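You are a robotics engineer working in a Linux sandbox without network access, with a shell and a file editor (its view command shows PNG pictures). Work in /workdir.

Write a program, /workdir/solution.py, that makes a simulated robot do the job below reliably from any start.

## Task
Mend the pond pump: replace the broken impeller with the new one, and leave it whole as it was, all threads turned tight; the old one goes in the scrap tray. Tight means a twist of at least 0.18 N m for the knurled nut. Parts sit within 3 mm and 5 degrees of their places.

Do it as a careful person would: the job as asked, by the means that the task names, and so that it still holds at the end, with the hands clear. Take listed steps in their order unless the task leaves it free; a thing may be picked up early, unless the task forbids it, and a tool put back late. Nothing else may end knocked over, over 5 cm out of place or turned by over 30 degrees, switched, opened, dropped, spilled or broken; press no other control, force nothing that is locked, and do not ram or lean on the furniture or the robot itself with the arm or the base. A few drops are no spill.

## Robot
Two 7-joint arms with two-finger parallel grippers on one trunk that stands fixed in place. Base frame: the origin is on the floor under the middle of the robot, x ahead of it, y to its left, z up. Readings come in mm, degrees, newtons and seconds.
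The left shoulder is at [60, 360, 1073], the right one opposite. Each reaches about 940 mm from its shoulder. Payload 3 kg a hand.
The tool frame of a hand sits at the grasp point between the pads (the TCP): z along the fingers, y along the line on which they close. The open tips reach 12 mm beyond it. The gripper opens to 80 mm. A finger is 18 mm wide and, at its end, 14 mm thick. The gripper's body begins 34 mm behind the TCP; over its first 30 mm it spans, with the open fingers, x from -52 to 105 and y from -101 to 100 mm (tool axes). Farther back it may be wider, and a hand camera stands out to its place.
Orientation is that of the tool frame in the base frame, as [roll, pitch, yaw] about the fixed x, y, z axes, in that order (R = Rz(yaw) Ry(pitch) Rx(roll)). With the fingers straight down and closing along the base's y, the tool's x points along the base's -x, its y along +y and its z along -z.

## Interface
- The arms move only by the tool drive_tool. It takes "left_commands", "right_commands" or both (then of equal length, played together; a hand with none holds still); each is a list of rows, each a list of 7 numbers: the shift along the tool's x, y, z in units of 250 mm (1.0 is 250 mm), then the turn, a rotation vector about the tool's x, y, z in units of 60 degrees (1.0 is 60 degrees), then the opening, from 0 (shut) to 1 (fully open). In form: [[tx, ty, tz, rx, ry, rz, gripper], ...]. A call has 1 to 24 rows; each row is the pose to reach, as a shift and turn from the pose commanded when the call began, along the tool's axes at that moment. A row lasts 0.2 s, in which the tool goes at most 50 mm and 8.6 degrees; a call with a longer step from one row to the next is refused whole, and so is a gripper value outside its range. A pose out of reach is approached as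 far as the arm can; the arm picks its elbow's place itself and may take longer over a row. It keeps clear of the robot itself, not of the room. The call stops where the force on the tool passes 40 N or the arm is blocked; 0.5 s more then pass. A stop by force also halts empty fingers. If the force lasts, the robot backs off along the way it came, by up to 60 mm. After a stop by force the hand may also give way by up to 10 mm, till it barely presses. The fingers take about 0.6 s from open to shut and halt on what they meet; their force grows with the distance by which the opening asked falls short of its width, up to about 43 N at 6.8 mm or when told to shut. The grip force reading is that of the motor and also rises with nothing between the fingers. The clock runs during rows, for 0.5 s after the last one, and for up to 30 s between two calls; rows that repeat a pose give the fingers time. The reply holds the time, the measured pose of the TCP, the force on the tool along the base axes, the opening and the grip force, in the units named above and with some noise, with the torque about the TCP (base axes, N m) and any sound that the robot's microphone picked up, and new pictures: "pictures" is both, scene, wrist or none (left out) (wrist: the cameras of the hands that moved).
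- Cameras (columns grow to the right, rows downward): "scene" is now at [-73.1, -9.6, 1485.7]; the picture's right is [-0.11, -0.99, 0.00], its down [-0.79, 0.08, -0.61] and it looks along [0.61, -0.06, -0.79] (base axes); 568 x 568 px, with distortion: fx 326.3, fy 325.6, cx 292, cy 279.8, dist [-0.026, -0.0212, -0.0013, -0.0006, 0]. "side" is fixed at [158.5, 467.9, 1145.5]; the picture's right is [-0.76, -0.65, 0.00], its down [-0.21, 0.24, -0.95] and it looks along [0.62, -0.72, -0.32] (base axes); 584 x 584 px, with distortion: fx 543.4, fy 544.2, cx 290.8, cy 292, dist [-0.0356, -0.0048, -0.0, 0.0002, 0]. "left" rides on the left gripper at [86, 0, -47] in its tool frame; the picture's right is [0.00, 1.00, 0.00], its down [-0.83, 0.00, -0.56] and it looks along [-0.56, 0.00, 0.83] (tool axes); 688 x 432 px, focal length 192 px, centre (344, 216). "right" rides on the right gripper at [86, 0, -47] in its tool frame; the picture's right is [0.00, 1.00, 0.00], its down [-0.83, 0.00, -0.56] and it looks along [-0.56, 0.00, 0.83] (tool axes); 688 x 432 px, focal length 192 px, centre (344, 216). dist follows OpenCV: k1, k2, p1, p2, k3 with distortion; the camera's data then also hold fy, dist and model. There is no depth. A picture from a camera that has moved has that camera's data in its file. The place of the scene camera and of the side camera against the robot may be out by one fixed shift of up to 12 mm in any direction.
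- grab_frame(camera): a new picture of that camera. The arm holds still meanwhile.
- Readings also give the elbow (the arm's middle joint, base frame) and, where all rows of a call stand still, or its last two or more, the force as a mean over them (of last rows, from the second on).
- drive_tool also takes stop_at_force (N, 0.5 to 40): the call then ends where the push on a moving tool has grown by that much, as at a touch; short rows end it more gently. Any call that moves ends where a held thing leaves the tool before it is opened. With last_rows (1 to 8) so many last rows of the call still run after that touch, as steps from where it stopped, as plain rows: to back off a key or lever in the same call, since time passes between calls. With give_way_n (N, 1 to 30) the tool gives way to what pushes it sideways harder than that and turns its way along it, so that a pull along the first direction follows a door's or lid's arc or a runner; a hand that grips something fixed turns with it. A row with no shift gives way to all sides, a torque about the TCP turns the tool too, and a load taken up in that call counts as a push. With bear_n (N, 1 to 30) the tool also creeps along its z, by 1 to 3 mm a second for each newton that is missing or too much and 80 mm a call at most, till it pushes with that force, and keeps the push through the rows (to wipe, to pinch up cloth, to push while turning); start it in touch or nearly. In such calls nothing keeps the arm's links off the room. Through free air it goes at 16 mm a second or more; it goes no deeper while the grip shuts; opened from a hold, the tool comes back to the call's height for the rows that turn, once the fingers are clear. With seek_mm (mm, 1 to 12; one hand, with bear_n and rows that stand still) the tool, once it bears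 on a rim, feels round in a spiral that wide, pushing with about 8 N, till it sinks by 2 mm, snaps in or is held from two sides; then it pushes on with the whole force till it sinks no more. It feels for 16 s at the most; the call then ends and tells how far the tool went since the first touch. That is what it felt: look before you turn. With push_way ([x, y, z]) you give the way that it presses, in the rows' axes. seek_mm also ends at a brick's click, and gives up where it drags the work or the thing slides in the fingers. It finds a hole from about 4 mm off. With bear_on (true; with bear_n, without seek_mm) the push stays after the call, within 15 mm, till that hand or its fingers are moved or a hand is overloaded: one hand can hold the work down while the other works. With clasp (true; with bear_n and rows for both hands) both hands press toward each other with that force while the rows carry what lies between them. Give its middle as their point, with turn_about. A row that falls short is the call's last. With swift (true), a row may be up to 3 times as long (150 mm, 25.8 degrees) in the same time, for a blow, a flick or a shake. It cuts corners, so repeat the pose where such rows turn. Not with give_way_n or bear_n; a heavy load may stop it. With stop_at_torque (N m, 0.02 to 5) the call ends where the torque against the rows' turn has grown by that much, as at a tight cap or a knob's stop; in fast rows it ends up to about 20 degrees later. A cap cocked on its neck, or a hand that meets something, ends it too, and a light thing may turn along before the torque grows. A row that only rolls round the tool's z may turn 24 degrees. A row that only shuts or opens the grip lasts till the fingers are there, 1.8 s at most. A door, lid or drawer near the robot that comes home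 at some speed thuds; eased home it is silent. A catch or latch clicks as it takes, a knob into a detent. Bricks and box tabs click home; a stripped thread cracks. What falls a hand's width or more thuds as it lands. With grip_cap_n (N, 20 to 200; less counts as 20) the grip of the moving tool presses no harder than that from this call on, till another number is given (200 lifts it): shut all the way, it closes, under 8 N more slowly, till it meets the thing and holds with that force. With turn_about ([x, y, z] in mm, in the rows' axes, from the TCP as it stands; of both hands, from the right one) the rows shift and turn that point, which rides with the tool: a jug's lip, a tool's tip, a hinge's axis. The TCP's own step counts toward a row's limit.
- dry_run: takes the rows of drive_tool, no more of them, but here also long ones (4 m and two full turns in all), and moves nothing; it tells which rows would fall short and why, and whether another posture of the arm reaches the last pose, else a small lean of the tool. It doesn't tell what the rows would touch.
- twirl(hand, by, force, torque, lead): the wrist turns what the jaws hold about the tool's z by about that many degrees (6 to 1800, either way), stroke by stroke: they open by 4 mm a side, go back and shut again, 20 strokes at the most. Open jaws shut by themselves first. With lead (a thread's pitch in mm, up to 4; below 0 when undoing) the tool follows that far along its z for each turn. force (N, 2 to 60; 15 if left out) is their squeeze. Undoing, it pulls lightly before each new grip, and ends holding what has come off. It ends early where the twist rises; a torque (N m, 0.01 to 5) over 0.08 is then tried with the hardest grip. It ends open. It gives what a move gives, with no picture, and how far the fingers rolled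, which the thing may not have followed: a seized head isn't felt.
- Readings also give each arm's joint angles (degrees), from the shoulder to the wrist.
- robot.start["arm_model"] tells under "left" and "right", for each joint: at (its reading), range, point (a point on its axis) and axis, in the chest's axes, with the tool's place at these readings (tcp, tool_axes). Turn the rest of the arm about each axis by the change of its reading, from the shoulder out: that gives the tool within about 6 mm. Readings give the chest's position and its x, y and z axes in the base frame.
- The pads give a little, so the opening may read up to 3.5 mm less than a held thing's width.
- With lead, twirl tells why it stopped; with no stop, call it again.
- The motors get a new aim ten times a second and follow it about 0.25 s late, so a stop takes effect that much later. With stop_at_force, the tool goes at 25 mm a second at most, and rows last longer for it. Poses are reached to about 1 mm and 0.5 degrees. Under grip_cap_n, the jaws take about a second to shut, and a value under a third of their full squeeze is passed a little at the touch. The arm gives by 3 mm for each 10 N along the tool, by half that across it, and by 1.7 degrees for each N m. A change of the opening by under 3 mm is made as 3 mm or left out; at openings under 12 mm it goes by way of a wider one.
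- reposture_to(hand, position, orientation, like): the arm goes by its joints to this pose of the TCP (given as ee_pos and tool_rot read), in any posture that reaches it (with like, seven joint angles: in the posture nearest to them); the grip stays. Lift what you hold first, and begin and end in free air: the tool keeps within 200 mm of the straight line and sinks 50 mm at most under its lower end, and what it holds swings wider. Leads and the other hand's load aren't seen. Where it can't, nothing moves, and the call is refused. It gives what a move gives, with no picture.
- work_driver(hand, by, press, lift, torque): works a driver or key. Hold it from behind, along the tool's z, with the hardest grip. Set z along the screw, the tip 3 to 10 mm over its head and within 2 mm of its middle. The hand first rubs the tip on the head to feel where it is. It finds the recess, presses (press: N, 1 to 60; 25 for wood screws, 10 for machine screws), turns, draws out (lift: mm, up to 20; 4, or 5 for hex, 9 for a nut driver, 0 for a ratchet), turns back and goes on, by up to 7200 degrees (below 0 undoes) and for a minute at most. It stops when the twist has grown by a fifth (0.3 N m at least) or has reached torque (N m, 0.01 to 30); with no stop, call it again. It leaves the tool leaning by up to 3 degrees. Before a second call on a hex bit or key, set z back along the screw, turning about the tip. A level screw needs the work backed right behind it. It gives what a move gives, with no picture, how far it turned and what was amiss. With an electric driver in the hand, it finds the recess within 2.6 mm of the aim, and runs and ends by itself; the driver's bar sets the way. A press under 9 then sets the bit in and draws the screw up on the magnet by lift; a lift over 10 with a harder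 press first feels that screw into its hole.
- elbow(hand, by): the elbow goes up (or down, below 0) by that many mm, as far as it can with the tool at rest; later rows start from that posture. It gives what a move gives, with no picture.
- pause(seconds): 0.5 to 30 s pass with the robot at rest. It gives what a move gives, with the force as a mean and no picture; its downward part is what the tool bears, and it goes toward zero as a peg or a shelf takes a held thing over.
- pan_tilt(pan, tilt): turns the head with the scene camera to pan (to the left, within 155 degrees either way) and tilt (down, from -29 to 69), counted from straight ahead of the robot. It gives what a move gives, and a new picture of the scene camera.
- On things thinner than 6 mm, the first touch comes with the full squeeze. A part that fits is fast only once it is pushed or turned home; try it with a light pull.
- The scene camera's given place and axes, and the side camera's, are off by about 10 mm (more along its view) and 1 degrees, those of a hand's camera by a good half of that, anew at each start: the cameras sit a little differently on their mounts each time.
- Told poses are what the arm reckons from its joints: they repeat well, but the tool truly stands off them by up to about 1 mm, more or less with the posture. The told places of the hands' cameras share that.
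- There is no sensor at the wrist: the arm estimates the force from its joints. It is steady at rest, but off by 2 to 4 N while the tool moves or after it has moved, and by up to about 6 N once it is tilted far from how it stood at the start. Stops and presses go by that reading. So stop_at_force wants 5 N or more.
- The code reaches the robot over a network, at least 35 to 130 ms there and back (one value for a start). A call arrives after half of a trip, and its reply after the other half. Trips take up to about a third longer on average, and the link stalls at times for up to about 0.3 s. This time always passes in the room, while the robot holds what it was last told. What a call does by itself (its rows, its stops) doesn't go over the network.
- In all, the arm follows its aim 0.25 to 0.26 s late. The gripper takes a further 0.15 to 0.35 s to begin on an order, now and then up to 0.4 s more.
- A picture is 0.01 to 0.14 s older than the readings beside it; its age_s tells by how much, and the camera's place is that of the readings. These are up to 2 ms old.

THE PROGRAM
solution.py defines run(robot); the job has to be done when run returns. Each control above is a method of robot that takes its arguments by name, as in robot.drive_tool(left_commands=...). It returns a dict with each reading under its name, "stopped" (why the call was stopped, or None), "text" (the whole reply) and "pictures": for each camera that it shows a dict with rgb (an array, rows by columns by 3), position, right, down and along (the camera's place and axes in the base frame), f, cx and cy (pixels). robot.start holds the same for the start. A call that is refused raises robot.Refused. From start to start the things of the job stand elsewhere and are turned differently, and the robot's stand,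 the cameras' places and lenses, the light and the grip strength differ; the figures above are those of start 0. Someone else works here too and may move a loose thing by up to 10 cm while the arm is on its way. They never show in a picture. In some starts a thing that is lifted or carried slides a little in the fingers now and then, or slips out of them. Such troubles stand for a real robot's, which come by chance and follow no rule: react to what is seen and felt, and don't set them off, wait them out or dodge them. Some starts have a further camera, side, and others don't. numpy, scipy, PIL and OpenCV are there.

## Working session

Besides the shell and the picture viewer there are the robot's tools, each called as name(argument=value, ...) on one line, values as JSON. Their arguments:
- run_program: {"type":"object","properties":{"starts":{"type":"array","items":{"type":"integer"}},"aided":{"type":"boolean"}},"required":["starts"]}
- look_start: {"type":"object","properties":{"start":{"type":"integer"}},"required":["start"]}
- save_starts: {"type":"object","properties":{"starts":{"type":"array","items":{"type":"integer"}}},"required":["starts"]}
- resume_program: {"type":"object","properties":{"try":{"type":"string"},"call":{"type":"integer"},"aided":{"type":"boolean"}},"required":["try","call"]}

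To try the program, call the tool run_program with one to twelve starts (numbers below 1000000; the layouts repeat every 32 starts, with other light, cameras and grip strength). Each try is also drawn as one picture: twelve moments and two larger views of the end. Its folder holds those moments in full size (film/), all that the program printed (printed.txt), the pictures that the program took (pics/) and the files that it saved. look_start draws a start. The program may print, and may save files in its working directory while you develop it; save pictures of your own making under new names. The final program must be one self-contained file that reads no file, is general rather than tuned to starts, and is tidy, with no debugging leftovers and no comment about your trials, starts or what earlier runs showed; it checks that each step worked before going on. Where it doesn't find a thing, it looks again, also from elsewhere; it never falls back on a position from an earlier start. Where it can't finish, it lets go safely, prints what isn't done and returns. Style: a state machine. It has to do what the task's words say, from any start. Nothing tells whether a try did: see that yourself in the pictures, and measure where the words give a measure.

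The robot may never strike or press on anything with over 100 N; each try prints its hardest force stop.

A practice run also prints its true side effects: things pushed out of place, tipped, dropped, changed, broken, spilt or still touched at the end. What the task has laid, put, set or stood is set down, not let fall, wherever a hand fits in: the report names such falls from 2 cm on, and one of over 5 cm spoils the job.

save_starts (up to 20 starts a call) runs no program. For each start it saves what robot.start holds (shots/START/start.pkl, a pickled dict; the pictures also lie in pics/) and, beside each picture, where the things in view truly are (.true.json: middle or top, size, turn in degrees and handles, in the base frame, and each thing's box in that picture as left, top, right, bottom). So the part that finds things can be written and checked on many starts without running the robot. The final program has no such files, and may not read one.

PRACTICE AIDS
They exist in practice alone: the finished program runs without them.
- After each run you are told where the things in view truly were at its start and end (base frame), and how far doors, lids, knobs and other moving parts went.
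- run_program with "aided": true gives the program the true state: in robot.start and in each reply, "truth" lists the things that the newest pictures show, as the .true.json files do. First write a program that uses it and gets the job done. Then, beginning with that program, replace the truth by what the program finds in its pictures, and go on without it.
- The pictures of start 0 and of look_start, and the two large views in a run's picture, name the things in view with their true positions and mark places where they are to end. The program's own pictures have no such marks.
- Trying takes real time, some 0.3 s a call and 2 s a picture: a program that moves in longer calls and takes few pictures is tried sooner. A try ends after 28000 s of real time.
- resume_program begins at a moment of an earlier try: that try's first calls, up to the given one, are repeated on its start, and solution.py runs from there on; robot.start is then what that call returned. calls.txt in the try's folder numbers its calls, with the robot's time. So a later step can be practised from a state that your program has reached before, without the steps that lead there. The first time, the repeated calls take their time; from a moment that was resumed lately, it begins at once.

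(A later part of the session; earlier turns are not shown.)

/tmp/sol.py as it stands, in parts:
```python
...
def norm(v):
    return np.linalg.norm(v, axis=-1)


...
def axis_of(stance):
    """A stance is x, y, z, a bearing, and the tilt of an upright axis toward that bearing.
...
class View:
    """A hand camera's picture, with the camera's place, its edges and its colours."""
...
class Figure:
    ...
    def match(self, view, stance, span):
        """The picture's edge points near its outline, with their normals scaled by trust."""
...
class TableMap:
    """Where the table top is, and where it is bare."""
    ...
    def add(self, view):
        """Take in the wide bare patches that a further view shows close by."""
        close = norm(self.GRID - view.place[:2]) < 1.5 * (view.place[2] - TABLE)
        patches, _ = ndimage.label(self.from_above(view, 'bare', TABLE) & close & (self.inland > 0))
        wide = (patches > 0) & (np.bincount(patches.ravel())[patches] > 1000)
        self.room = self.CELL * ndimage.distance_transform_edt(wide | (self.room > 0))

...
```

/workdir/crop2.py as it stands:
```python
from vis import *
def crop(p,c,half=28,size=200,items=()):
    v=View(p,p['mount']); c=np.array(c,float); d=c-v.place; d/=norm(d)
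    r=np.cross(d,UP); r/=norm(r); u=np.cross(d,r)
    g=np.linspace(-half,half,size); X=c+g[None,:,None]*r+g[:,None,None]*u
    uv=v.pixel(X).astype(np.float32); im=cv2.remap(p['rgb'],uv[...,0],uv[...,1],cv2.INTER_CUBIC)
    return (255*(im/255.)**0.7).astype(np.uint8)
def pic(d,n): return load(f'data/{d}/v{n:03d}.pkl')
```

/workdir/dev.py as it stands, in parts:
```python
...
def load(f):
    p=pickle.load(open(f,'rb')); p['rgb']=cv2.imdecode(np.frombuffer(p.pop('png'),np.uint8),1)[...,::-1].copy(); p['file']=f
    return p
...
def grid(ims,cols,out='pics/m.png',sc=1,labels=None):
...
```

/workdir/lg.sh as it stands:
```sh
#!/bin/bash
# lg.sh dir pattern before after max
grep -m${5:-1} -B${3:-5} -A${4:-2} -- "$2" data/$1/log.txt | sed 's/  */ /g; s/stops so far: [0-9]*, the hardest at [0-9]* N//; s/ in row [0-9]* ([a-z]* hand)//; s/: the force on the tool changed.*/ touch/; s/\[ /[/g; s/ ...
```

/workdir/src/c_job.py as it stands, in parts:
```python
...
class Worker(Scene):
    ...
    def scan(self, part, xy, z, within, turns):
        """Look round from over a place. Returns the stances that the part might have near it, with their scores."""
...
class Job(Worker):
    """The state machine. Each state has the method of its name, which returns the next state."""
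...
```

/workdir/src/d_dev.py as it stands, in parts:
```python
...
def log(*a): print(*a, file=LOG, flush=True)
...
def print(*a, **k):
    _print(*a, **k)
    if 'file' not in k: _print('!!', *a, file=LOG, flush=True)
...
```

```bash
cd /workdir && cat vis.py | head -30; python3 - <<'E'
from crop2 import *
ims=[crop(pic('020_start39',n),(728,-246,754),40,300) for n in (56,57,58,59,60)]+[crop(pic('020_start53',n),(716,238,829),40,300) for n in (19,20,21,22,23)]+[crop(pic('020_start39',n),(653,-283,748),40,300) for n in (162,163,164,165)]
grid(ims,5)
E
W=250 ./lg.sh 020_start39 "cost 987" 0 120 | grep "= exam\|!!\|= plan_move\|pic.*nut\|INJECT\|feel_down" | head -30; echo; W=250 ./lg.sh 020_start40 "INJECT drop knurled" 3 150 | grep "= hunt\|= exam\|!!\|= find\|= plan_move\|pic.*nut\|INJECT\|feel_down" | head -50
```

```text
from dev import *
import time,os
exec(open('src/a_motion.py').read()); exec(open('src/b_vision.py').read())
def draw(p,v,items,sc=3,half=None):
    im=cv2.resize((255*(p['rgb']/255.)**0.7).astype(np.uint8),None,fx=sc,fy=sc,interpolation=cv2.INTER_CUBIC); A=[]
    for f,s in items:
        px,n,seen=f.outline(v,s); A.append(px)
        for q in px[seen]: cv2.circle(im,tuple(np.round((q+.5)*sc-.5).astype(int).tolist()),1,(255,255,0),-1)
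    if half==0: return im
    A=np.concatenate(A); c=(A.max(0)+A.min(0))/2*sc; h=int((half or np.ptp(A,axis=0).max()/2+10)*sc)
    return cv2.resize(cv2.getRectSubPix(im,(2*h,2*h),tuple(c.tolist())),(300,300),interpolation=cv2.INTER_AREA)
 = plan_move knurled nut cost 987 grip [626.1 -294.7 755.4 150 -20.] leave [732.7 -10.4 837.1 120 60.] stance [732.1 -9.3 837.3 300 100.]
 = plan_move knurled nut cost 984 grip [624.3 -294 755.6 150 -24.] leave [732.5 -10.1 836.2 120 60.] stance [732 -9.2 836.3 300 96.]
489 1957s r nuts_on.install.feel_down.rise [732.9 -10.4 839.3 120.2 59.9] F [-3.5 1.7 1.2] T 0.42 g 24.9 stopped touch
490 1959s r nuts_on.install.feel_down.rise [732.9 -10.4 839.3 120.2 59.9] F [-3 1.8 1.7] T 0.39 g 24.9 stopped touch
492 1966s r nuts_on.install.feel_down.rise [751.4 -41.6 829.7 119.9 59.9] F [-1.8 1.9 1.9] T 0.19 g 24.9
!! Trying to turn the nuts tight: the knurled nut missed its seat.
496 1973s r free_hand.put.feel_down.rise [644.2 -219.6 757.2 180.1 36.1] F [-2.8 -0.4 0.3] T 0.23 g 24.9 stopped touch
 pic 181 pump cover [708, -60, 826] y-64 t0; knurled nut [664, -220, 748] y-3 t180
 = examine knurled nut True table [663.5 -219.5 756.6 0 180.]
 = plan_move knurled nut cost 883 grip [663.5 -219.5 755.9 45 -32.] leave [649.2 -301.9 756.8 -15 40.] stance [649.8 -302.1 757 165 108.]
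 = plan_move knurled nut cost 877 grip [665 -217.8 755.9 45 -32.] leave [649.2 -301.9 756.8 -15 40.] stance [649.8 -302.1 757 165 108.]
512 2059s r nuts_on.install.set_aside.put.feel_down.rise [649.8 -302.2 755.1 -15.1 39.8] F [0.7 -0.6 -0.1] T -0.02 g 24.4 stopped touch
 pic 187 knurled nut [664, -305, 748] y-138 t0
 = examine knurled nut True table [663.4 -304.9 740 0 0.]
 = plan_move knurled nut cost 12 grip [663.4 -304.9 758 30 0.] leave [736.3 -18.1 840.1 30 0.] stance [736.3 -18.1 822.1 0 0.]
 = plan_move knurled nut cost 10 grip [663.5 -305 758 30 0.] leave [736.3 -18.1 840.1 30 0.] stance [736.3 -18.1 822.1 0 0.]
527 2103s r nuts_on.install.feel_down.rise [736.6 -17 839.4 30 -0.] F [-0.7 0 0.8] T 0.11 g 24.9 stopped touch
 pic 194 pump housing [724, -60, 783] y-65 t0; pump cover [708, -60, 826] y-65 t0; knurled nut [737, -18, 830] y-135 t0

INJECT drop knurled nut [712.3 -243.5 817.2 -28.8 -0.]
!! Trying to turn the nuts tight: the knurled nut slipped out of the fingers.
 pic 60 knurled nut [709, -253, 748] y164 t0
 = find glinting 0.74[710.9 -266.8 745.1 96.5 47.] 0.73[709 -254.5 740 0 0.] 0.68[715.6 -264.5 745.1 126 47.]
 = find glinting 0.90[709 -253.9 740 0 0.] 0.88[715.8 -244.4 745.1 234 47.] 0.86[717.6 -245.6 745.1 223.6 47.]
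 = hunt glinting 0.84[708.9 -254.2 740.5 0 0.] 0.84[708.9 -254.2 740.5 0 0.] 0.75[715.6 -245.1 743.6 234 40.8]
 = find glinting 0.84[708.1 -253.6 740 0 0.] 0.62[696.2 -248.9 745.1 336.3 47.] 0.61[695.5 -255.5 745.1 9.1 47.]
 = find glinting 0.77[709.5 -254.1 740 0 0.] 0.67[714.9 -241.4 745.1 246.8 47.] 0.63[713.3 -240.8 745.1 256.5 47.]
 = find glinting 0.67[708.9 -254.5 740 0 0.] 0.56[718.9 -272.8 752.5 118.5 90.] 0.47[715.2 -274.5 752.5 107.1 90.]
 = hunt glinting 0.74[708.7 -253.9 740.7 0 0.] 0.74[708.7 -253.9 740.7 0 0.] 0.74[708.7 -253.9 740.7 0 0.]
 = examine knurled nut True table [708.7 -253.9 740 0 0.]
 = find dark 0.82[715.3 -80.3 810 0 0.]
 = plan_move knurled nut cost 60 grip [708.7 -253.9 758 120 0.] leave [742.1 -124.1 840.1 120 0.] stance [742.1 -124.1 822.1 0 0.]
 = find glinting 0.86[708.7 -253.4 740 0 0.]
 = plan_move knurled nut cost 57 grip [708.7 -253.4 758 120 0.] leave [742.1 -124.1 840.1 120 0.] stance [742.1 -124.1 822.1 0 0.]
315 718s r nuts_on.install.feel_down.rise [742.6 -124 844 120 0.] F [3.2 0.4 0.7] T -0.03 g 25.0 stopped touch
316 719s r nuts_on.install.feel_down.rise [742.4 -124.2 843 120 0.1] F [1 -0.6 -2.9] T 0.19 g 25.0 stopped touch
317 721s r nuts_on.install.feel_down.rise [742.7 -124.5 839.5 120 -0.] F [1.1 -0.3 -1.1] T 0.06 g 25.0 stopped touch
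 pic 69 new impeller [715, -78, 796] y-139 t0; knurled nut [742, -122, 830] y166 t0
 = find glinting 0.74[741.4 -122.6 822.1 0 0.]
372 815s r nuts_on.screw_down.feel_top.feel_down.rise [741.5 -122.1 844.6 60 -0.1] F [0.5 0.3 -0.9] T 0.07 g 0.0 stopped touch
 pic 70 pump housing [731, -77, 783] y-59 t0; new impeller [715, -79, 796] y-139 t0; pump cover [715, -79, 826] y-59 t0; knurled nut [741, -122, 824] y143 t0
 = find dark 0.79[715.3 -80.1 810 0 0.]
 = plan_move knurled nut cost 14 grip [722 -420 758 76.6 0.] leave [740 -35.7 840.1 76.6 0.] stance [740 -35.7 822.1 -58.4 0.]
 pic 73 knurled nut [682, -367, 748] y-127 t0
 = find glinting 
!! Trying to turn the nuts tight: the knurled nut is not where it was.
 = find glinting 0.87[681.5 -368.2 740 0 0.] 0.67[678.9 -355.1 745.1 285.2 47.] 0.66[688.3 -356.8 745.1 235.8 47.]
 = find glinting 0.75[682.6 -369.1 740 0 0.] 0.67[683.5 -381.6 745.1 95.7 47.] 0.63[689.3 -379.7 745.1 123.1 47.]
 = hunt glinting 0.79[682 -368.7 740.7 0 0.] 0.79[682 -368.7 740.7 0 0.] 0.62[679.2 -357.8 746.4 283.9 39.8]
 = find glinting 0.72[681.8 -368.9 740 0 0.] 0.57[685.2 -388.9 752.5 99 90.] 0.54[682.5 -389.7 752.5 91.8 90.]
 = find glinting 0.81[682.4 -368.1 740 0 0.] 0.67[694.6 -364.7 745.1 191.4 47.] 0.62[694.6 -365.8 745.1 188.3 47.]
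 = find glinting 0.71[681.2 -367.8 740 0 0.] 0.57[668.2 -368.3 745.1 4.1 47.] 0.56[670.8 -360.6 745.1 322.5 47.]
 = hunt glinting 0.75[681.7 -368.3 740.8 0 0.] 0.75[681.7 -368.3 740.8 0 0.] 0.75[681.7 -368.3 740.8 0 0.]
 = examine knurled nut True table [681.7 -368.3 740 0 0.]
 = find dark 0.76[715.6 -81.1 810 0 0.]
```

View /workdir/pics/m.png

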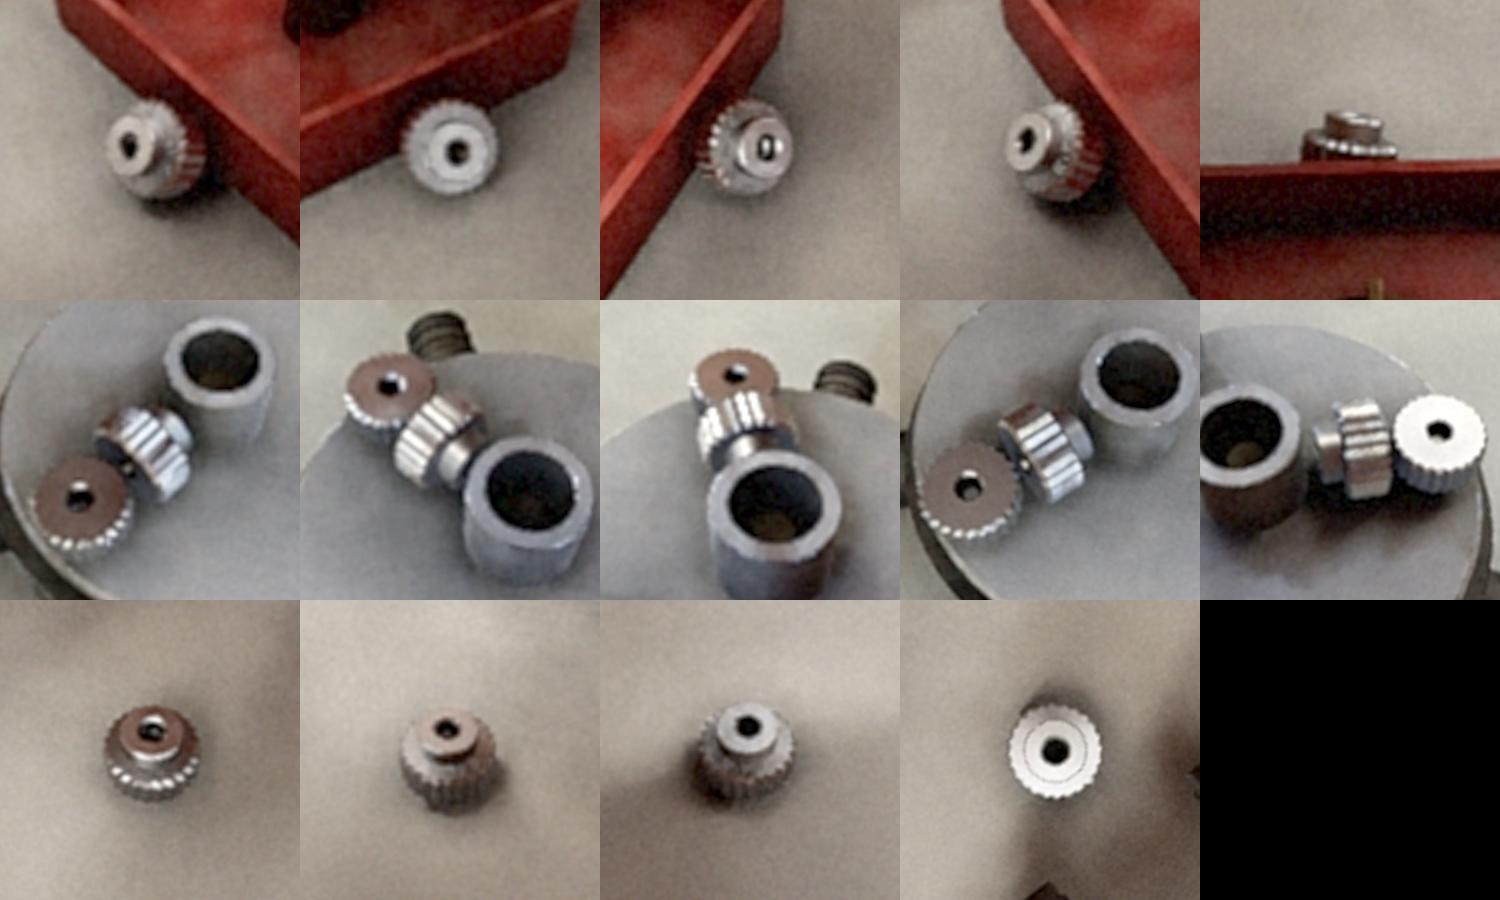

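```bash
cd /workdir && cat > hs.py <<'E'
"""collect stored searches into data/hunts.pkl"""
import pickle,glob,os,re,numpy as np
H=[]
for d in sorted(glob.glob('data/0*_start*')):
    if d<'data/020' or not os.path.exists(d+'/log.txt'): continue
    group=[]; last=''
    for l in open(d+'/log.txt'):
        if re.match(r'\d+ \d+s',l): last=l
        m=re.match(r' +pic (\d+)',l)
        if m and '.scan.look_round' in last: group.append(int(m.group(1)))
        if '= hunt' in l and group: H.append((d,group,l.split()[2])); group=[]
pickle.dump(H,open('data/hunts.pkl','wb')); print(len(H))
E
python3 hs.py; cat > ht.py <<'E'
import sys
from vis import *
exec(open('src/c_job.py').read())
np.set_printoptions(precision=1)
class R: start=pickle.load(open('shots/0/start.pkl','rb'))
def setup(d,g):
    P=[load(f'{d}/v{n:03d}.pkl') for n in g]; st=P[0]['state']; j=Job(R)
    for q,v in zip(j.parts,st['parts']): vars(q).update(v)
    vars(j).update(st['job']); j.table=TableMap.__new__(TableMap); vars(j.table).update(pickle.load(open(d+'/table.pkl','rb')))
    V=[View(p,p['mount']) for p in P]
    for v in V: j.table.add(v)
    j.use=lambda a:None; j.arm=j.arms[P[0]['cam']=='right']; j.look_round=lambda *a:V
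    return j,P,V
def case(d,g,tint):
    j,P,V=setup(d,g); part=[q for q in j.parts if q.where=='lost' and q.figure.tint==tint][0]
    xy=np.array(P[0]['read'][P[0]['cam']+'_ee_pos'][:2]); close=len(g)==3
    T=[t for p in P for t in p['truth'] if t['name']==part.name and all(norm(np.array(t['centre'][:2])-q.xy)>8 for q in j.parts if q.where!='lost' and q.name==part.name)]
    T=[t for t in T if norm(np.array(t['centre'][:2])-xy)<(150 if close else 180)]
    T=min(T,key=lambda t:norm(np.array(t['centre'][:2])-xy),default=None)
    if T and close and norm(np.array(T['centre'][:2])-xy)>45: xy=np.array(T['centre'][:2])+5
    t0=time.time(); F=j.scan(part,xy,800,60 if close else 180,()); t0=time.time()-t0
    mid=lambda s:s[:3]+part.shape.height/2*axis_of(s)
    tl=lambda s:np.degrees(np.arccos(axis_of(s)[2]))
    txt=f"{d[5:]} {g[0]}x{len(g)} {tint[:5]} {t0:.0f}s "
    if not F: return txt+('NONE BAD' if T else 'none')
    c,s=F[0]; txt+=f"{c:.2f} {mid(s)} t{tl(s):.0f}"
    other=[c for c,o in F if norm(mid(o)-mid(s))>25]
    if T:
        e=norm(mid(s)-T['centre']); bad=e>(4 if close else 15) or close and (abs(tl(s)-T['tilt'])>8 or c<0.5)
        txt+=f" | err {e:.1f} t{T['tilt']} next {max(other,default=0):.2f}"+(f" BAD {T['centre']}" if bad else '')
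    else: txt+=' | no truth'
    return txt
if __name__=='__main__':
    from multiprocessing import Pool
    cv2.setNumThreads(1)
    H=[h for h in pickle.load(open('data/hunts.pkl','rb')) if eval(sys.argv[1],dict(d=h[0],g=h[1],t=h[2]))]
    with Pool(2) as pool:
        for r in pool.starmap(case,H,1): print(' '.join(r.split()))
E
export OMP_NUM_THREADS=1; time python3 ht.py "len(g)==3" > /tmp/h0.txt; cat /tmp/h0.txt
```

```text
161
020_start13 12x3 blue 5s 0.68 [706.7 270.8 773.2] t0 | err 1.2 t0 next 0.22
020_start13 27x3 brown 6s 0.52 [700.8 -20.4 761.3] t71 | err 1.8 t70 next 0.24
020_start13 30x3 brown 7s 0.58 [699.5 -22. 762.1] t71 | err 1.2 t70 next 0.21
020_start13 47x3 blue 5s 0.67 [679.4 279.2 762.6] t69 | err 1.6 t70 next 0.25
020_start13 51x3 blue 5s 0.65 [753.6 292.2 773.6] t0 | err 0.7 t0 next 0.28
020_start13 68x3 glint 9s 0.84 [772.3 209.2 748.5] t0 | err 1.3 t0 next 0.00
020_start13 72x3 glint 11s 0.81 [754.2 259. 748.5] t0 | err 1.2 t0 next 0.00
020_start25 12x3 blue 4s 0.77 [601.5 575. 773.8] t0 | err 1.8 t0 next 0.00
020_start25 34x3 blue 4s 0.73 [653.9 473.6 773.9] t0 | err 1.9 t0 next 0.26
020_start25 51x3 glint 13s 0.61 [684.1 417.8 747.7] t0 | err 2.1 t0 next 0.25
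020_start25 55x3 glint 11s 0.81 [603.7 459.5 748.8] t0 | err 2.2 t0 next 0.19
020_start25 69x3 glint 13s 0.79 [780.6 483.8 748. ] t0 | err 2.2 t0 next 0.26
020_start33 12x3 blue 4s 0.73 [716.5 351.5 774.1] t0 | err 0.7 t0 next 0.17
020_start33 26x3 dark 4s 0.71 [671.3 162.7 844.9] t5 | err 1.9 t4 next 0.34
020_start33 30x3 dark 3s 0.78 [800.6 259.3 756.5] t0 | err 0.7 t0 next 0.00
020_start33 36x3 brown 4s 0.33 [652.1 140.7 797.9] t139 | no truth
020_start33 39x3 brown 3s 0.34 [640.4 150.9 794.3] t127 | no truth
020_start33 44x3 brown 6s 0.77 [ 613.7 -177. 762.4] t70 | err 1.4 t70 next 0.28
020_start33 56x3 brown 6s 0.74 [685.5 -61.9 761.3] t70 | err 0.6 t70 next 0.30
020_start37 12x3 blue 5s 0.61 [709.1 635.6 773.7] t0 | err 0.7 t0 next 0.22
020_start37 29x3 brown 8s 0.64 [796.7 107.6 777.6] t0 | err 1.0 t0 next 0.34
020_start37 38x3 blue 4s 0.67 [672.3 590.1 763.4] t69 | err 1.8 t68 next 0.23
020_start37 42x3 blue 4s 0.68 [632.9 252.4 774.3] t0 | err 1.1 t0 next 0.00
020_start37 55x3 dark 3s 0.80 [638.9 489.7 756.3] t0 | err 0.8 t0 next 0.00
020_start37 60x3 dark 2s 0.75 [609.7 548.1 756.6] t0 | err 1.3 t0 next 0.00
020_start39 17x3 blue 5s 0.72 [758.8 314.2 774. ] t0 | err 0.3 t0 next 0.21
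020_start39 37x3 blue 4s 0.71 [724.5 236.9 774. ] t0 | err 0.5 t0 next 0.23
020_start39 41x3 blue 4s 0.72 [657.6 98.9 774. ] t0 | err 0.6 t0 next 0.18
020_start39 58x3 glint 11s 0.46 [ 732.9 -248.1 750.2] t48 | err 6.5 t134 next 0.00 BAD [728.0, -246.0, 754.0]
020_start39 65x3 glint 11s 0.50 [707.3 -61.2 834.6] t0 | no truth
020_start39 73x3 glint 11s 0.52 [707.4 -61.1 834.8] t0 | no truth
020_start39 80x3 glint 11s 0.48 [707.7 -61.2 834.5] t0 | no truth
020_start39 85x3 glint 11s 0.25 [733.4 -13.4 809.8] t38 | no truth
020_start39 90x3 glint 14s 0.48 [828.8 286.5 766.4] t40 | no truth
020_start39 95x3 glint 11s 0.46 [ 730.9 -246.7 750.8] t40 | err 4.4 t134 next 0.12 BAD [728.0, -246.0, 754.0]
020_start39 104x3 glint 6s 0.31 [ 751.4 -293.5 746.3] t57 | err 53.5 t134 next 0.24 BAD [728.0, -246.0, 754.0]
020_start39 107x3 glint 10s 0.30 [ 785.3 -523.8 831.1] t49 | no truth
020_start39 110x3 glint 8s 0.33 [ 725.6 -607.5 771.3] t84 | no truth
020_start39 115x3 glint 11s 0.56 [707.5 -61.1 834.7] t0 | no truth
020_start39 121x3 glint 11s 0.50 [706.9 -61.3 834.1] t0 | no truth
020_start39 126x3 glint 11s 0.29 [721.5 0.2 750.5] t94 | no truth
020_start39 131x3 glint 14s 0.42 [834.2 289.5 759.8] t0 | no truth
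020_start39 134x3 glint 13s 0.41 [833.4 290.6 758.1] t0 | no truth
020_start39 139x3 glint 11s 0.42 [ 728.2 -246. 755.4] t48 | err 1.4 t134 next 0.20 BAD [728.0, -246.0, 754.0]
020_start39 148x3 glint 11s 0.70 [ 728.2 -247. 754.2] t39 | err 1.1 t134 next 0.00 BAD [728.0, -246.0, 754.0]
020_start39 154x3 glint 8s 0.65 [ 641.3 -300. 749.2] t180 | no truth
020_start39 158x3 glint 9s 0.63 [ 624.5 -291. 749.6] t180 | no truth
020_start39 162x3 glint 9s 0.61 [ 652.2 -283.2 749.3] t180 | err 1.5 t180 next 0.00
020_start39 166x3 glint 9s 0.63 [ 627. -292.3 749.4] t180 | err 1.6 t180 next 0.00
020_start39 170x3 glint 9s 0.65 [ 650.7 -280.7 749.5] t180 | no truth
020_start39 174x3 glint 9s 0.64 [ 626.1 -294.7 749.5] t180 | err 1.6 t180 next 0.00
020_start39 183x3 glint 9s 0.63 [ 663.5 -219.5 749.4] t180 | err 1.6 t180 next 0.00
020_start39 187x3 glint 8s 0.67 [ 663.4 -304.9 748.9] t0 | err 1.1 t0 next 0.00
020_start39 214x3 green 19s 0.85 [ 763.6 -436.3 777.1] t0 | err 0.8 t0 next 0.00
020_start40 17x3 blue 4s 0.66 [693.2 320.3 774.2] t0 | err 0.9 t0 next 0.28
020_start40 37x3 blue 3s 0.79 [619.4 172.4 766.2] t129 | err 1.3 t129 next 0.26
020_start40 41x3 blue 3s 0.62 [ 587.5 -494.3 762.5] t69 | err 2.8 t70 next 0.20
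020_start40 45x3 blue 4s 0.66 [ 595.8 -508.7 774.2] t0 | err 0.7 t0 next 0.24
020_start40 62x3 glint 9s 0.74 [ 708.7 -253.9 749.2] t0 | err 1.6 t0 next 0.00
020_start40 76x3 glint 9s 0.75 [ 681.7 -368.3 749.3] t0 | err 1.9 t0 next 0.00
020_start40 90x3 glint 7s 0.74 [ 670. -354. 749.4] t0 | err 1.8 t0 next 0.23
020_start43 12x3 blue 5s 0.74 [643.2 498.4 773.5] t0 | err 0.8 t0 next 0.00
020_start43 21x3 glint 7s 0.80 [777.6 308.7 748.5] t0 | err 0.7 t0 next 0.00
020_start43 44x3 blue 5s 0.63 [658.3 453.1 761.3] t69 | err 1.0 t70 next 0.21
020_start43 48x3 blue 4s 0.67 [627.3 588.3 773.6] t0 | err 0.6 t0 next 0.26
020_start43 81x3 green 17s 0.84 [647.7 -20.5 777.1] t0 | err 0.6 t0 next 0.23
020_start46 12x3 blue 4s 0.73 [761.8 409.7 773.6] t0 | err 0.9 t0 next 0.00
020_start46 25x3 glint 11s 0.78 [676. -26.3 748.5] t0 | err 0.9 t0 next 0.00
020_start46 52x3 glint 8s 0.81 [756.1 403.1 748.6] t0 | err 0.6 t0 next 0.21
020_start46 66x3 glint 8s 0.74 [698.7 253.4 748.6] t0 | err 1.0 t0 next 0.00
020_start46 75x3 glint 9s 0.78 [769.8 324.6 748.7] t0 | err 0.9 t0 next 0.17
020_start51 12x3 blue 4s 0.71 [745.4 251.8 773.8] t0 | err 0.9 t0 next 0.29
020_start51 23x3 glint 10s 0.83 [794.3 164.3 748.7] t0 | err 0.8 t0 next 0.00
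020_start51 30x3 glint 14s 0.84 [689. 236.6 748.6] t0 | err 0.9 t0 next 0.17
020_start51 51x3 blue 4s 0.61 [730. 163. 773.9] t0 | err 0.2 t0 next 0.00
020_start51 55x3 blue 4s 0.71 [753.9 220.4 773.7] t0 | err 0.5 t0 next 0.00
020_start51 67x3 glint 7s 0.82 [770. 252. 748.8] t0 | err 1.3 t0 next 0.00
020_start51 81x3 glint 8s 0.83 [777.5 200. 748.6] t0 | err 1.2 t0 next 0.00
020_start53 12x3 blue 3s 0.72 [553.4 486.3 765.2] t129 | err 0.5 t128 next 0.21
020_start53 21x3 glint 12s 0.53 [716.4 195.8 813.9] t42 | err 44.8 t90 next 0.37 BAD [716.0, 238.0, 829.0]
020_start58 12x3 blue 5s 0.66 [578.8 265.2 774. ] t0 | err 0.8 t0 next 0.19
020_start58 25x3 glint 10s 0.77 [676.1 126.6 749.2] t0 | err 1.2 t0 next 0.00
020_start58 39x3 brown 7s 0.64 [657.5 13.1 762.2] t69 | err 1.3 t70 next 0.26
020_start58 51x3 blue 4s 0.67 [592.8 261.7 774.1] t0 | err 0.4 t0 next 0.00
020_start58 73x3 glint 9s 0.64 [697.8 53. 749.4] t0 | err 1.4 t0 next 0.00
020_start62 12x3 blue 4s 0.74 [533.1 507.3 773.6] t0 | err 0.5 t0 next 0.29
020_start62 27x3 brown 6s 0.66 [750. 255.1 774. ] t0 | err 0.1 t0 next 0.21
020_start62 31x3 brown 4s 0.70 [794.2 211.8 773.6] t0 | err 0.5 t0 next 0.23
020_start62 43x3 blue 4s 0.73 [599.8 460. 762.2] t71 | err 1.4 t70 next 0.22
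020_start62 47x3 blue 4s 0.65 [627.3 805. 761.9] t71 | err 0.9 t71 next 0.29
020_start62 52x3 blue 4s 0.70 [809.8 380.3 773.8] t0 | err 0.9 t0 next 0.20
020_start62 74x3 glint 8s 0.84 [649.8 465.7 748.5] t0 | err 0.9 t0 next 0.00
020_start62 78x3 glint 11s 0.85 [737.9 492.5 748.7] t0 | err 0.8 t0 next 0.30
real	6m14.863s
user	11m35.162s
sys	0m31.790s
```

```bash
cd /workdir && ls && wc -l src/*.py && cat src/a_motion.py
```

```text
cal1.py
crop2.py
crops.py
data
dbg.py
dbg2.py
dbg3.py
dev.py
e1.py
e10.py
e2.py
e3.py
e4.py
e5.py
e6.py
e7.py
e8.py
e9.py
ed.py
fake.py
ff.sh
hs.py
ht.py
keep.sh
lg.sh
lib0.py
lib1.py
mont.py
pics
plantest.py
reach.py
rep.sh
runs
shots
solution.py
src
src_v1
src_v2
start0
summ.py
t1.py
t2.py
t3.py
t4.py
t5.py
t6.py
t7.py
vcal.py
vcal2.py
vev.py
vis.py
vt.py
wall.py
zoom.py
  261 src/a_motion.py
  389 src/b_vision.py
  924 src/c_job.py
   79 src/d_dev.py
   31 src/e_inject.py
 1684 total
"""Mend the pond pump: open it, swap the impeller, and close it tight again.

Lengths are in mm, angles in degrees, forces in N, all in the robot's base frame.
"""
from dataclasses import dataclass, replace
from enum import Enum
from itertools import product

import cv2
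import numpy as np
from scipy import ndimage
from scipy.spatial.transform import Rotation

TABLE = 740.0            # height of the table top
DECK = TABLE + 70.0      # top face of the pump housing
CLUTTER = TABLE + 32.0   # top of what else lies on the table
STUD_CIRCLE = 51.0
STUD_TOP = TABLE + 87.0
THREAD = 6.1             # turns of a nut on its stud, of 1 mm each
FINGER_TIP = 12.0        # beyond the TCP
SOFT_GRIP, HARD_GRIP = 20, 200
ALL_ROUND = (-165, -45, 75)   # turns of the hand for looking at a thing from three sides
UP = np.array([0.0, 0.0, 1.0])


class Setback(Exception):
    """A step did not work; it is worth another try."""


# ---------------------------------------------------------------- geometry

def norm(v):
    return np.linalg.norm(v, axis=-1)


def cos_sin(angle):
    return np.cos(np.radians(angle)), np.sin(np.radians(angle))


def heading(angle):
    return np.stack(cos_sin(angle), -1)


def bearing(v):
    return np.degrees(np.arctan2(v[..., 1], v[..., 0]))


def wrap(angle, period=360.0):
    return (angle + period / 2) % period - period / 2


def joined(vectors, *numbers):
    """Vectors with numbers added at their ends; both may be arrays of such."""
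    columns = np.moveaxis(np.asarray(vectors, float), -1, 0)
    return np.stack(np.broadcast_arrays(*columns, *numbers), -1)


def axis_of(stance):
    """A stance is x, y, z, a bearing, and the tilt of an upright axis toward that bearing.

    For a part, the point is the middle of its underside. For a hand it is the TCP, the
    axis runs up along the fingers, and the bearing, its yaw, points away from its camera.
    """
    cos, sin = cos_sin(stance[..., 4])
    return joined(heading(stance[..., 3]) * sin[..., None], cos)


def tool_axes(pose):
    return Rotation.from_euler('ZY', pose[..., 3:5] + (0, 180), degrees=True)


def raised(pose, by):
    return pose + (0, 0, by, 0, 0)


def drawn_back(pose, by):
    return pose + by * joined(axis_of(pose), 0, 0)


def tip_depth(lean):
    cos, sin = cos_sin(lean)
    return FINGER_TIP * cos + 9 * abs(sin)


def line(start, goal, step=40.0):
    """The rows from one pose to another, within the drive's limits."""
    way = goal - start
    only_spins = norm(way[:2]) < 1e-6 and abs(way[2]) < 1 and start[4] == goal[4] == 0
    rows = np.ceil(max(norm(way[:3]) / step, norm(way[3:]) / (24 if only_spins else 8)) - 1e-6)
    return list(np.linspace(start, goal, int(rows) + 1)[1:])


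# ---------------------------------------------------------------- moving

class Arm:
    """Drives one arm by poses in the base frame."""

    REACH = 698.0   # from shoulder to wrist, nearly stretched

    def __init__(self, robot, side):
        self.robot, self.side, self.reply = robot, side, robot.start
        self.sign = 1 if side == 'left' else -1
        self.shoulder = np.array([60.0, 360.0 * self.sign, 1073.0])
        self.ready, self.resting = self.ahead(570, 20, TABLE + 250), self.ahead(320, 3, TABLE + 320)
        self.opening = 80.0
        self.mount = None        # the hand camera's offset from its told place
        self.aim = np.zeros(5)   # the pose last commanded
        self.take_stock()

    def reading(self, name):
        return np.array(self.reply[f'{self.side}_{name}'], float)

    @property
    def axes(self):
        return Rotation.from_euler('xyz', self.reading('tool_rot'), degrees=True)

    @property
    def pose(self):
        place = self.reading('ee_pos')
        yaw, lean, _ = (self.axes * tool_axes(np.zeros(5))).as_euler('ZYX', degrees=True)
        return joined(place, self.unwound(place[:2], yaw), lean)

    @property
    def gap(self):
        return float(self.reading('finger_gap'))

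    @property
    def push(self):
        return self.reading('contact_force')[2]

    @property
    def twist(self):
        return self.reading('wrist_torque')[2]

    @property
    def contorted(self):
        return abs(self.reading('joint angles')[[0, 2, 4]]).max() > 105

    def heard(self, sound):
        return any(text.startswith('heard') and sound in text for text in self.reply['text'].splitlines())

    def ahead(self, distance, inward, z, lean=0.0):
        """A pose in the plane of the arm, which is turned inward by some angle."""
        yaw = -inward * self.sign
        return joined(self.shoulder[:2] + distance * heading(yaw), z, yaw, lean)

    def outward(self, xy):
        return bearing(xy - self.shoulder[:2])

    def yaw_range(self, xy):
        middle = self.outward(xy) - 45 * self.sign
        return middle - 144, middle + 144

    def unwound(self, xy, yaw):
        """The same yaw, as near to the middle of the wrist's range as full turns bring it."""
        middle = np.mean(self.yaw_range(xy))
        return middle + wrap(yaw - middle)

    def slack(self, pose):
        """How much farther the arm could stretch at a pose."""
        axis = axis_of(pose)
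        way = pose[..., :3] + 207 * axis - self.shoulder
        return self.REACH - np.hypot((way * axis).sum(-1), norm(np.cross(way, axis)) - 88)

    def reaches(self, pose):
        """Whether the arm is long enough for a pose, and its wrist bends back far enough."""
        way = pose[..., :2] - self.shoulder[:2]
        lean_back = -pose[..., 4] * cos_sin(pose[..., 3] - bearing(way))[0]
        return (self.slack(pose) >= 0) & (lean_back <= 0.08 * norm(way) - 12)

    def drawn_in(self, pose, slack=-5.0):
        """A pose, shifted toward the shoulder if that is needed to leave the arm some slack."""
        for _ in range(3):
            lack = np.minimum(self.slack(pose) - slack, 0)
            pose = pose + lack[..., None] * joined(heading(self.outward(pose[..., :2])), 0, 0, 0)
        return pose

    def nearest_to(self, xy, z):
        """The place next to xy that the upright hand gets to, well clear of the other arm."""
        xy = np.array([max(xy[0], 450), self.sign * max(self.sign * xy[1], -300)])
        return self.drawn_in(joined(xy, z, 0, 0), 0)[:2]

    def call(self, control, **arguments):
        self.reply = getattr(self.robot, control)(**arguments)
        return self.reply['stopped'] or ('out of reach' if 'out of reach' in self.reply['text'] else None)

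    def take_stock(self):
        """Go on from the measured pose, as the robot does after a stop."""
        self.aim, self.aim_axes = self.pose, self.axes

    def play(self, path, picture=False, **options):
        """Go through poses, one a row. Returns why the arm stopped early, if it did."""
        if (self.aim_axes.inv() * tool_axes(self.aim)).magnitude() > 1e-4:
            path = [self.aim] + path
        while path:
            back, rows = self.aim_axes.inv(), []
            for pose in path[:24]:
                spin = self.aim[3] - pose[3]
                if pose[4] == self.aim[4] == 0:
                    turn = spin * UP
                elif abs(spin) < 150:
                    turn = (back * tool_axes(pose)).as_rotvec(degrees=True)
                else:
                    break
                shift = back.apply(pose[:3] - self.aim[:3])
                rows.append(np.r_[shift / 250, turn / 60, self.opening / 80].tolist())
            goal, path = path[len(rows) - 1], path[len(rows):]
            if picture and not path:
                options['pictures'] = 'wrist'
            stopped = self.call('drive_tool', **{f'{self.side}_commands': rows}, **options)
            if not stopped:
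                self.aim, self.aim_axes = goal.copy(), tool_axes(goal)
                continue
            if "row's line" in self.reply['text'] and np.allclose(np.delete(goal - self.aim, 2), 0):
                self.aim = raised(self.aim, self.pose[2] - self.aim[2])
            else:
                self.take_stock()
            return stopped
        return None

    def go(self, goal, step=40.0, wait=0, **options):
        """Go straight to a pose, by at most `step` a row, and stay there for `wait` rows."""
        return self.play(line(self.aim, goal, step) + [goal] * wait, **options)

    def rise(self, by, **options):
        return self.go(raised(self.aim, by), **options)

    def creep(self, goal):
        """Go slowly to a pose, stopping at a touch that a second try feels too."""
        return self.go(goal, step=5, stop_at_force=10) and self.go(goal, step=5, stop_at_force=10)

    def jaws(self, opening, squeeze=HARD_GRIP):
        self.opening = opening
        self.play([self.aim], grip_cap_n=squeeze)

    def feel_down(self, z, slack):
        """Sink gently to a touch, expected within `slack` of z. Returns how far over z it came."""
        for _ in range(3):
            before = self.pose[2]
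            stopped = self.rise(z - slack - 4 - self.aim[2], step=3, stop_at_force=7)
            if not stopped or self.pose[2] < z + slack or self.pose[2] > before - 0.7 or 'left the' in stopped:
                break
        return self.pose[2] - z

    def reckon(self):
        """In free air and at rest: draw the reckoned aim toward the measured pose."""
        error = self.pose - self.aim
        self.aim = self.aim + error * (1, 1, 1, 1, 0) * (1.0 if norm(error) > 2.5 else 0.3)
        self.aim_axes = tool_axes(self.aim)

    def unwind(self, pose):
        """Go to a pose high in the air by the joints, into the plain posture with the elbow on top."""
        like = [float(-self.sign * self.outward(pose[:2])), 10.0, 0.0, 110.0, 0.0, 55.0, 0.0]
        try:
            stopped = self.call('reposture_to', hand=self.side, position=pose[:3].tolist(), like=like,
                                orientation=tool_axes(pose).as_euler('xyz', degrees=True).tolist())
            self.take_stock()
        except self.robot.Refused:
            stopped = self.go(pose)
        if stopped:
            raise Setback(f'the {self.side} arm is blocked')
```

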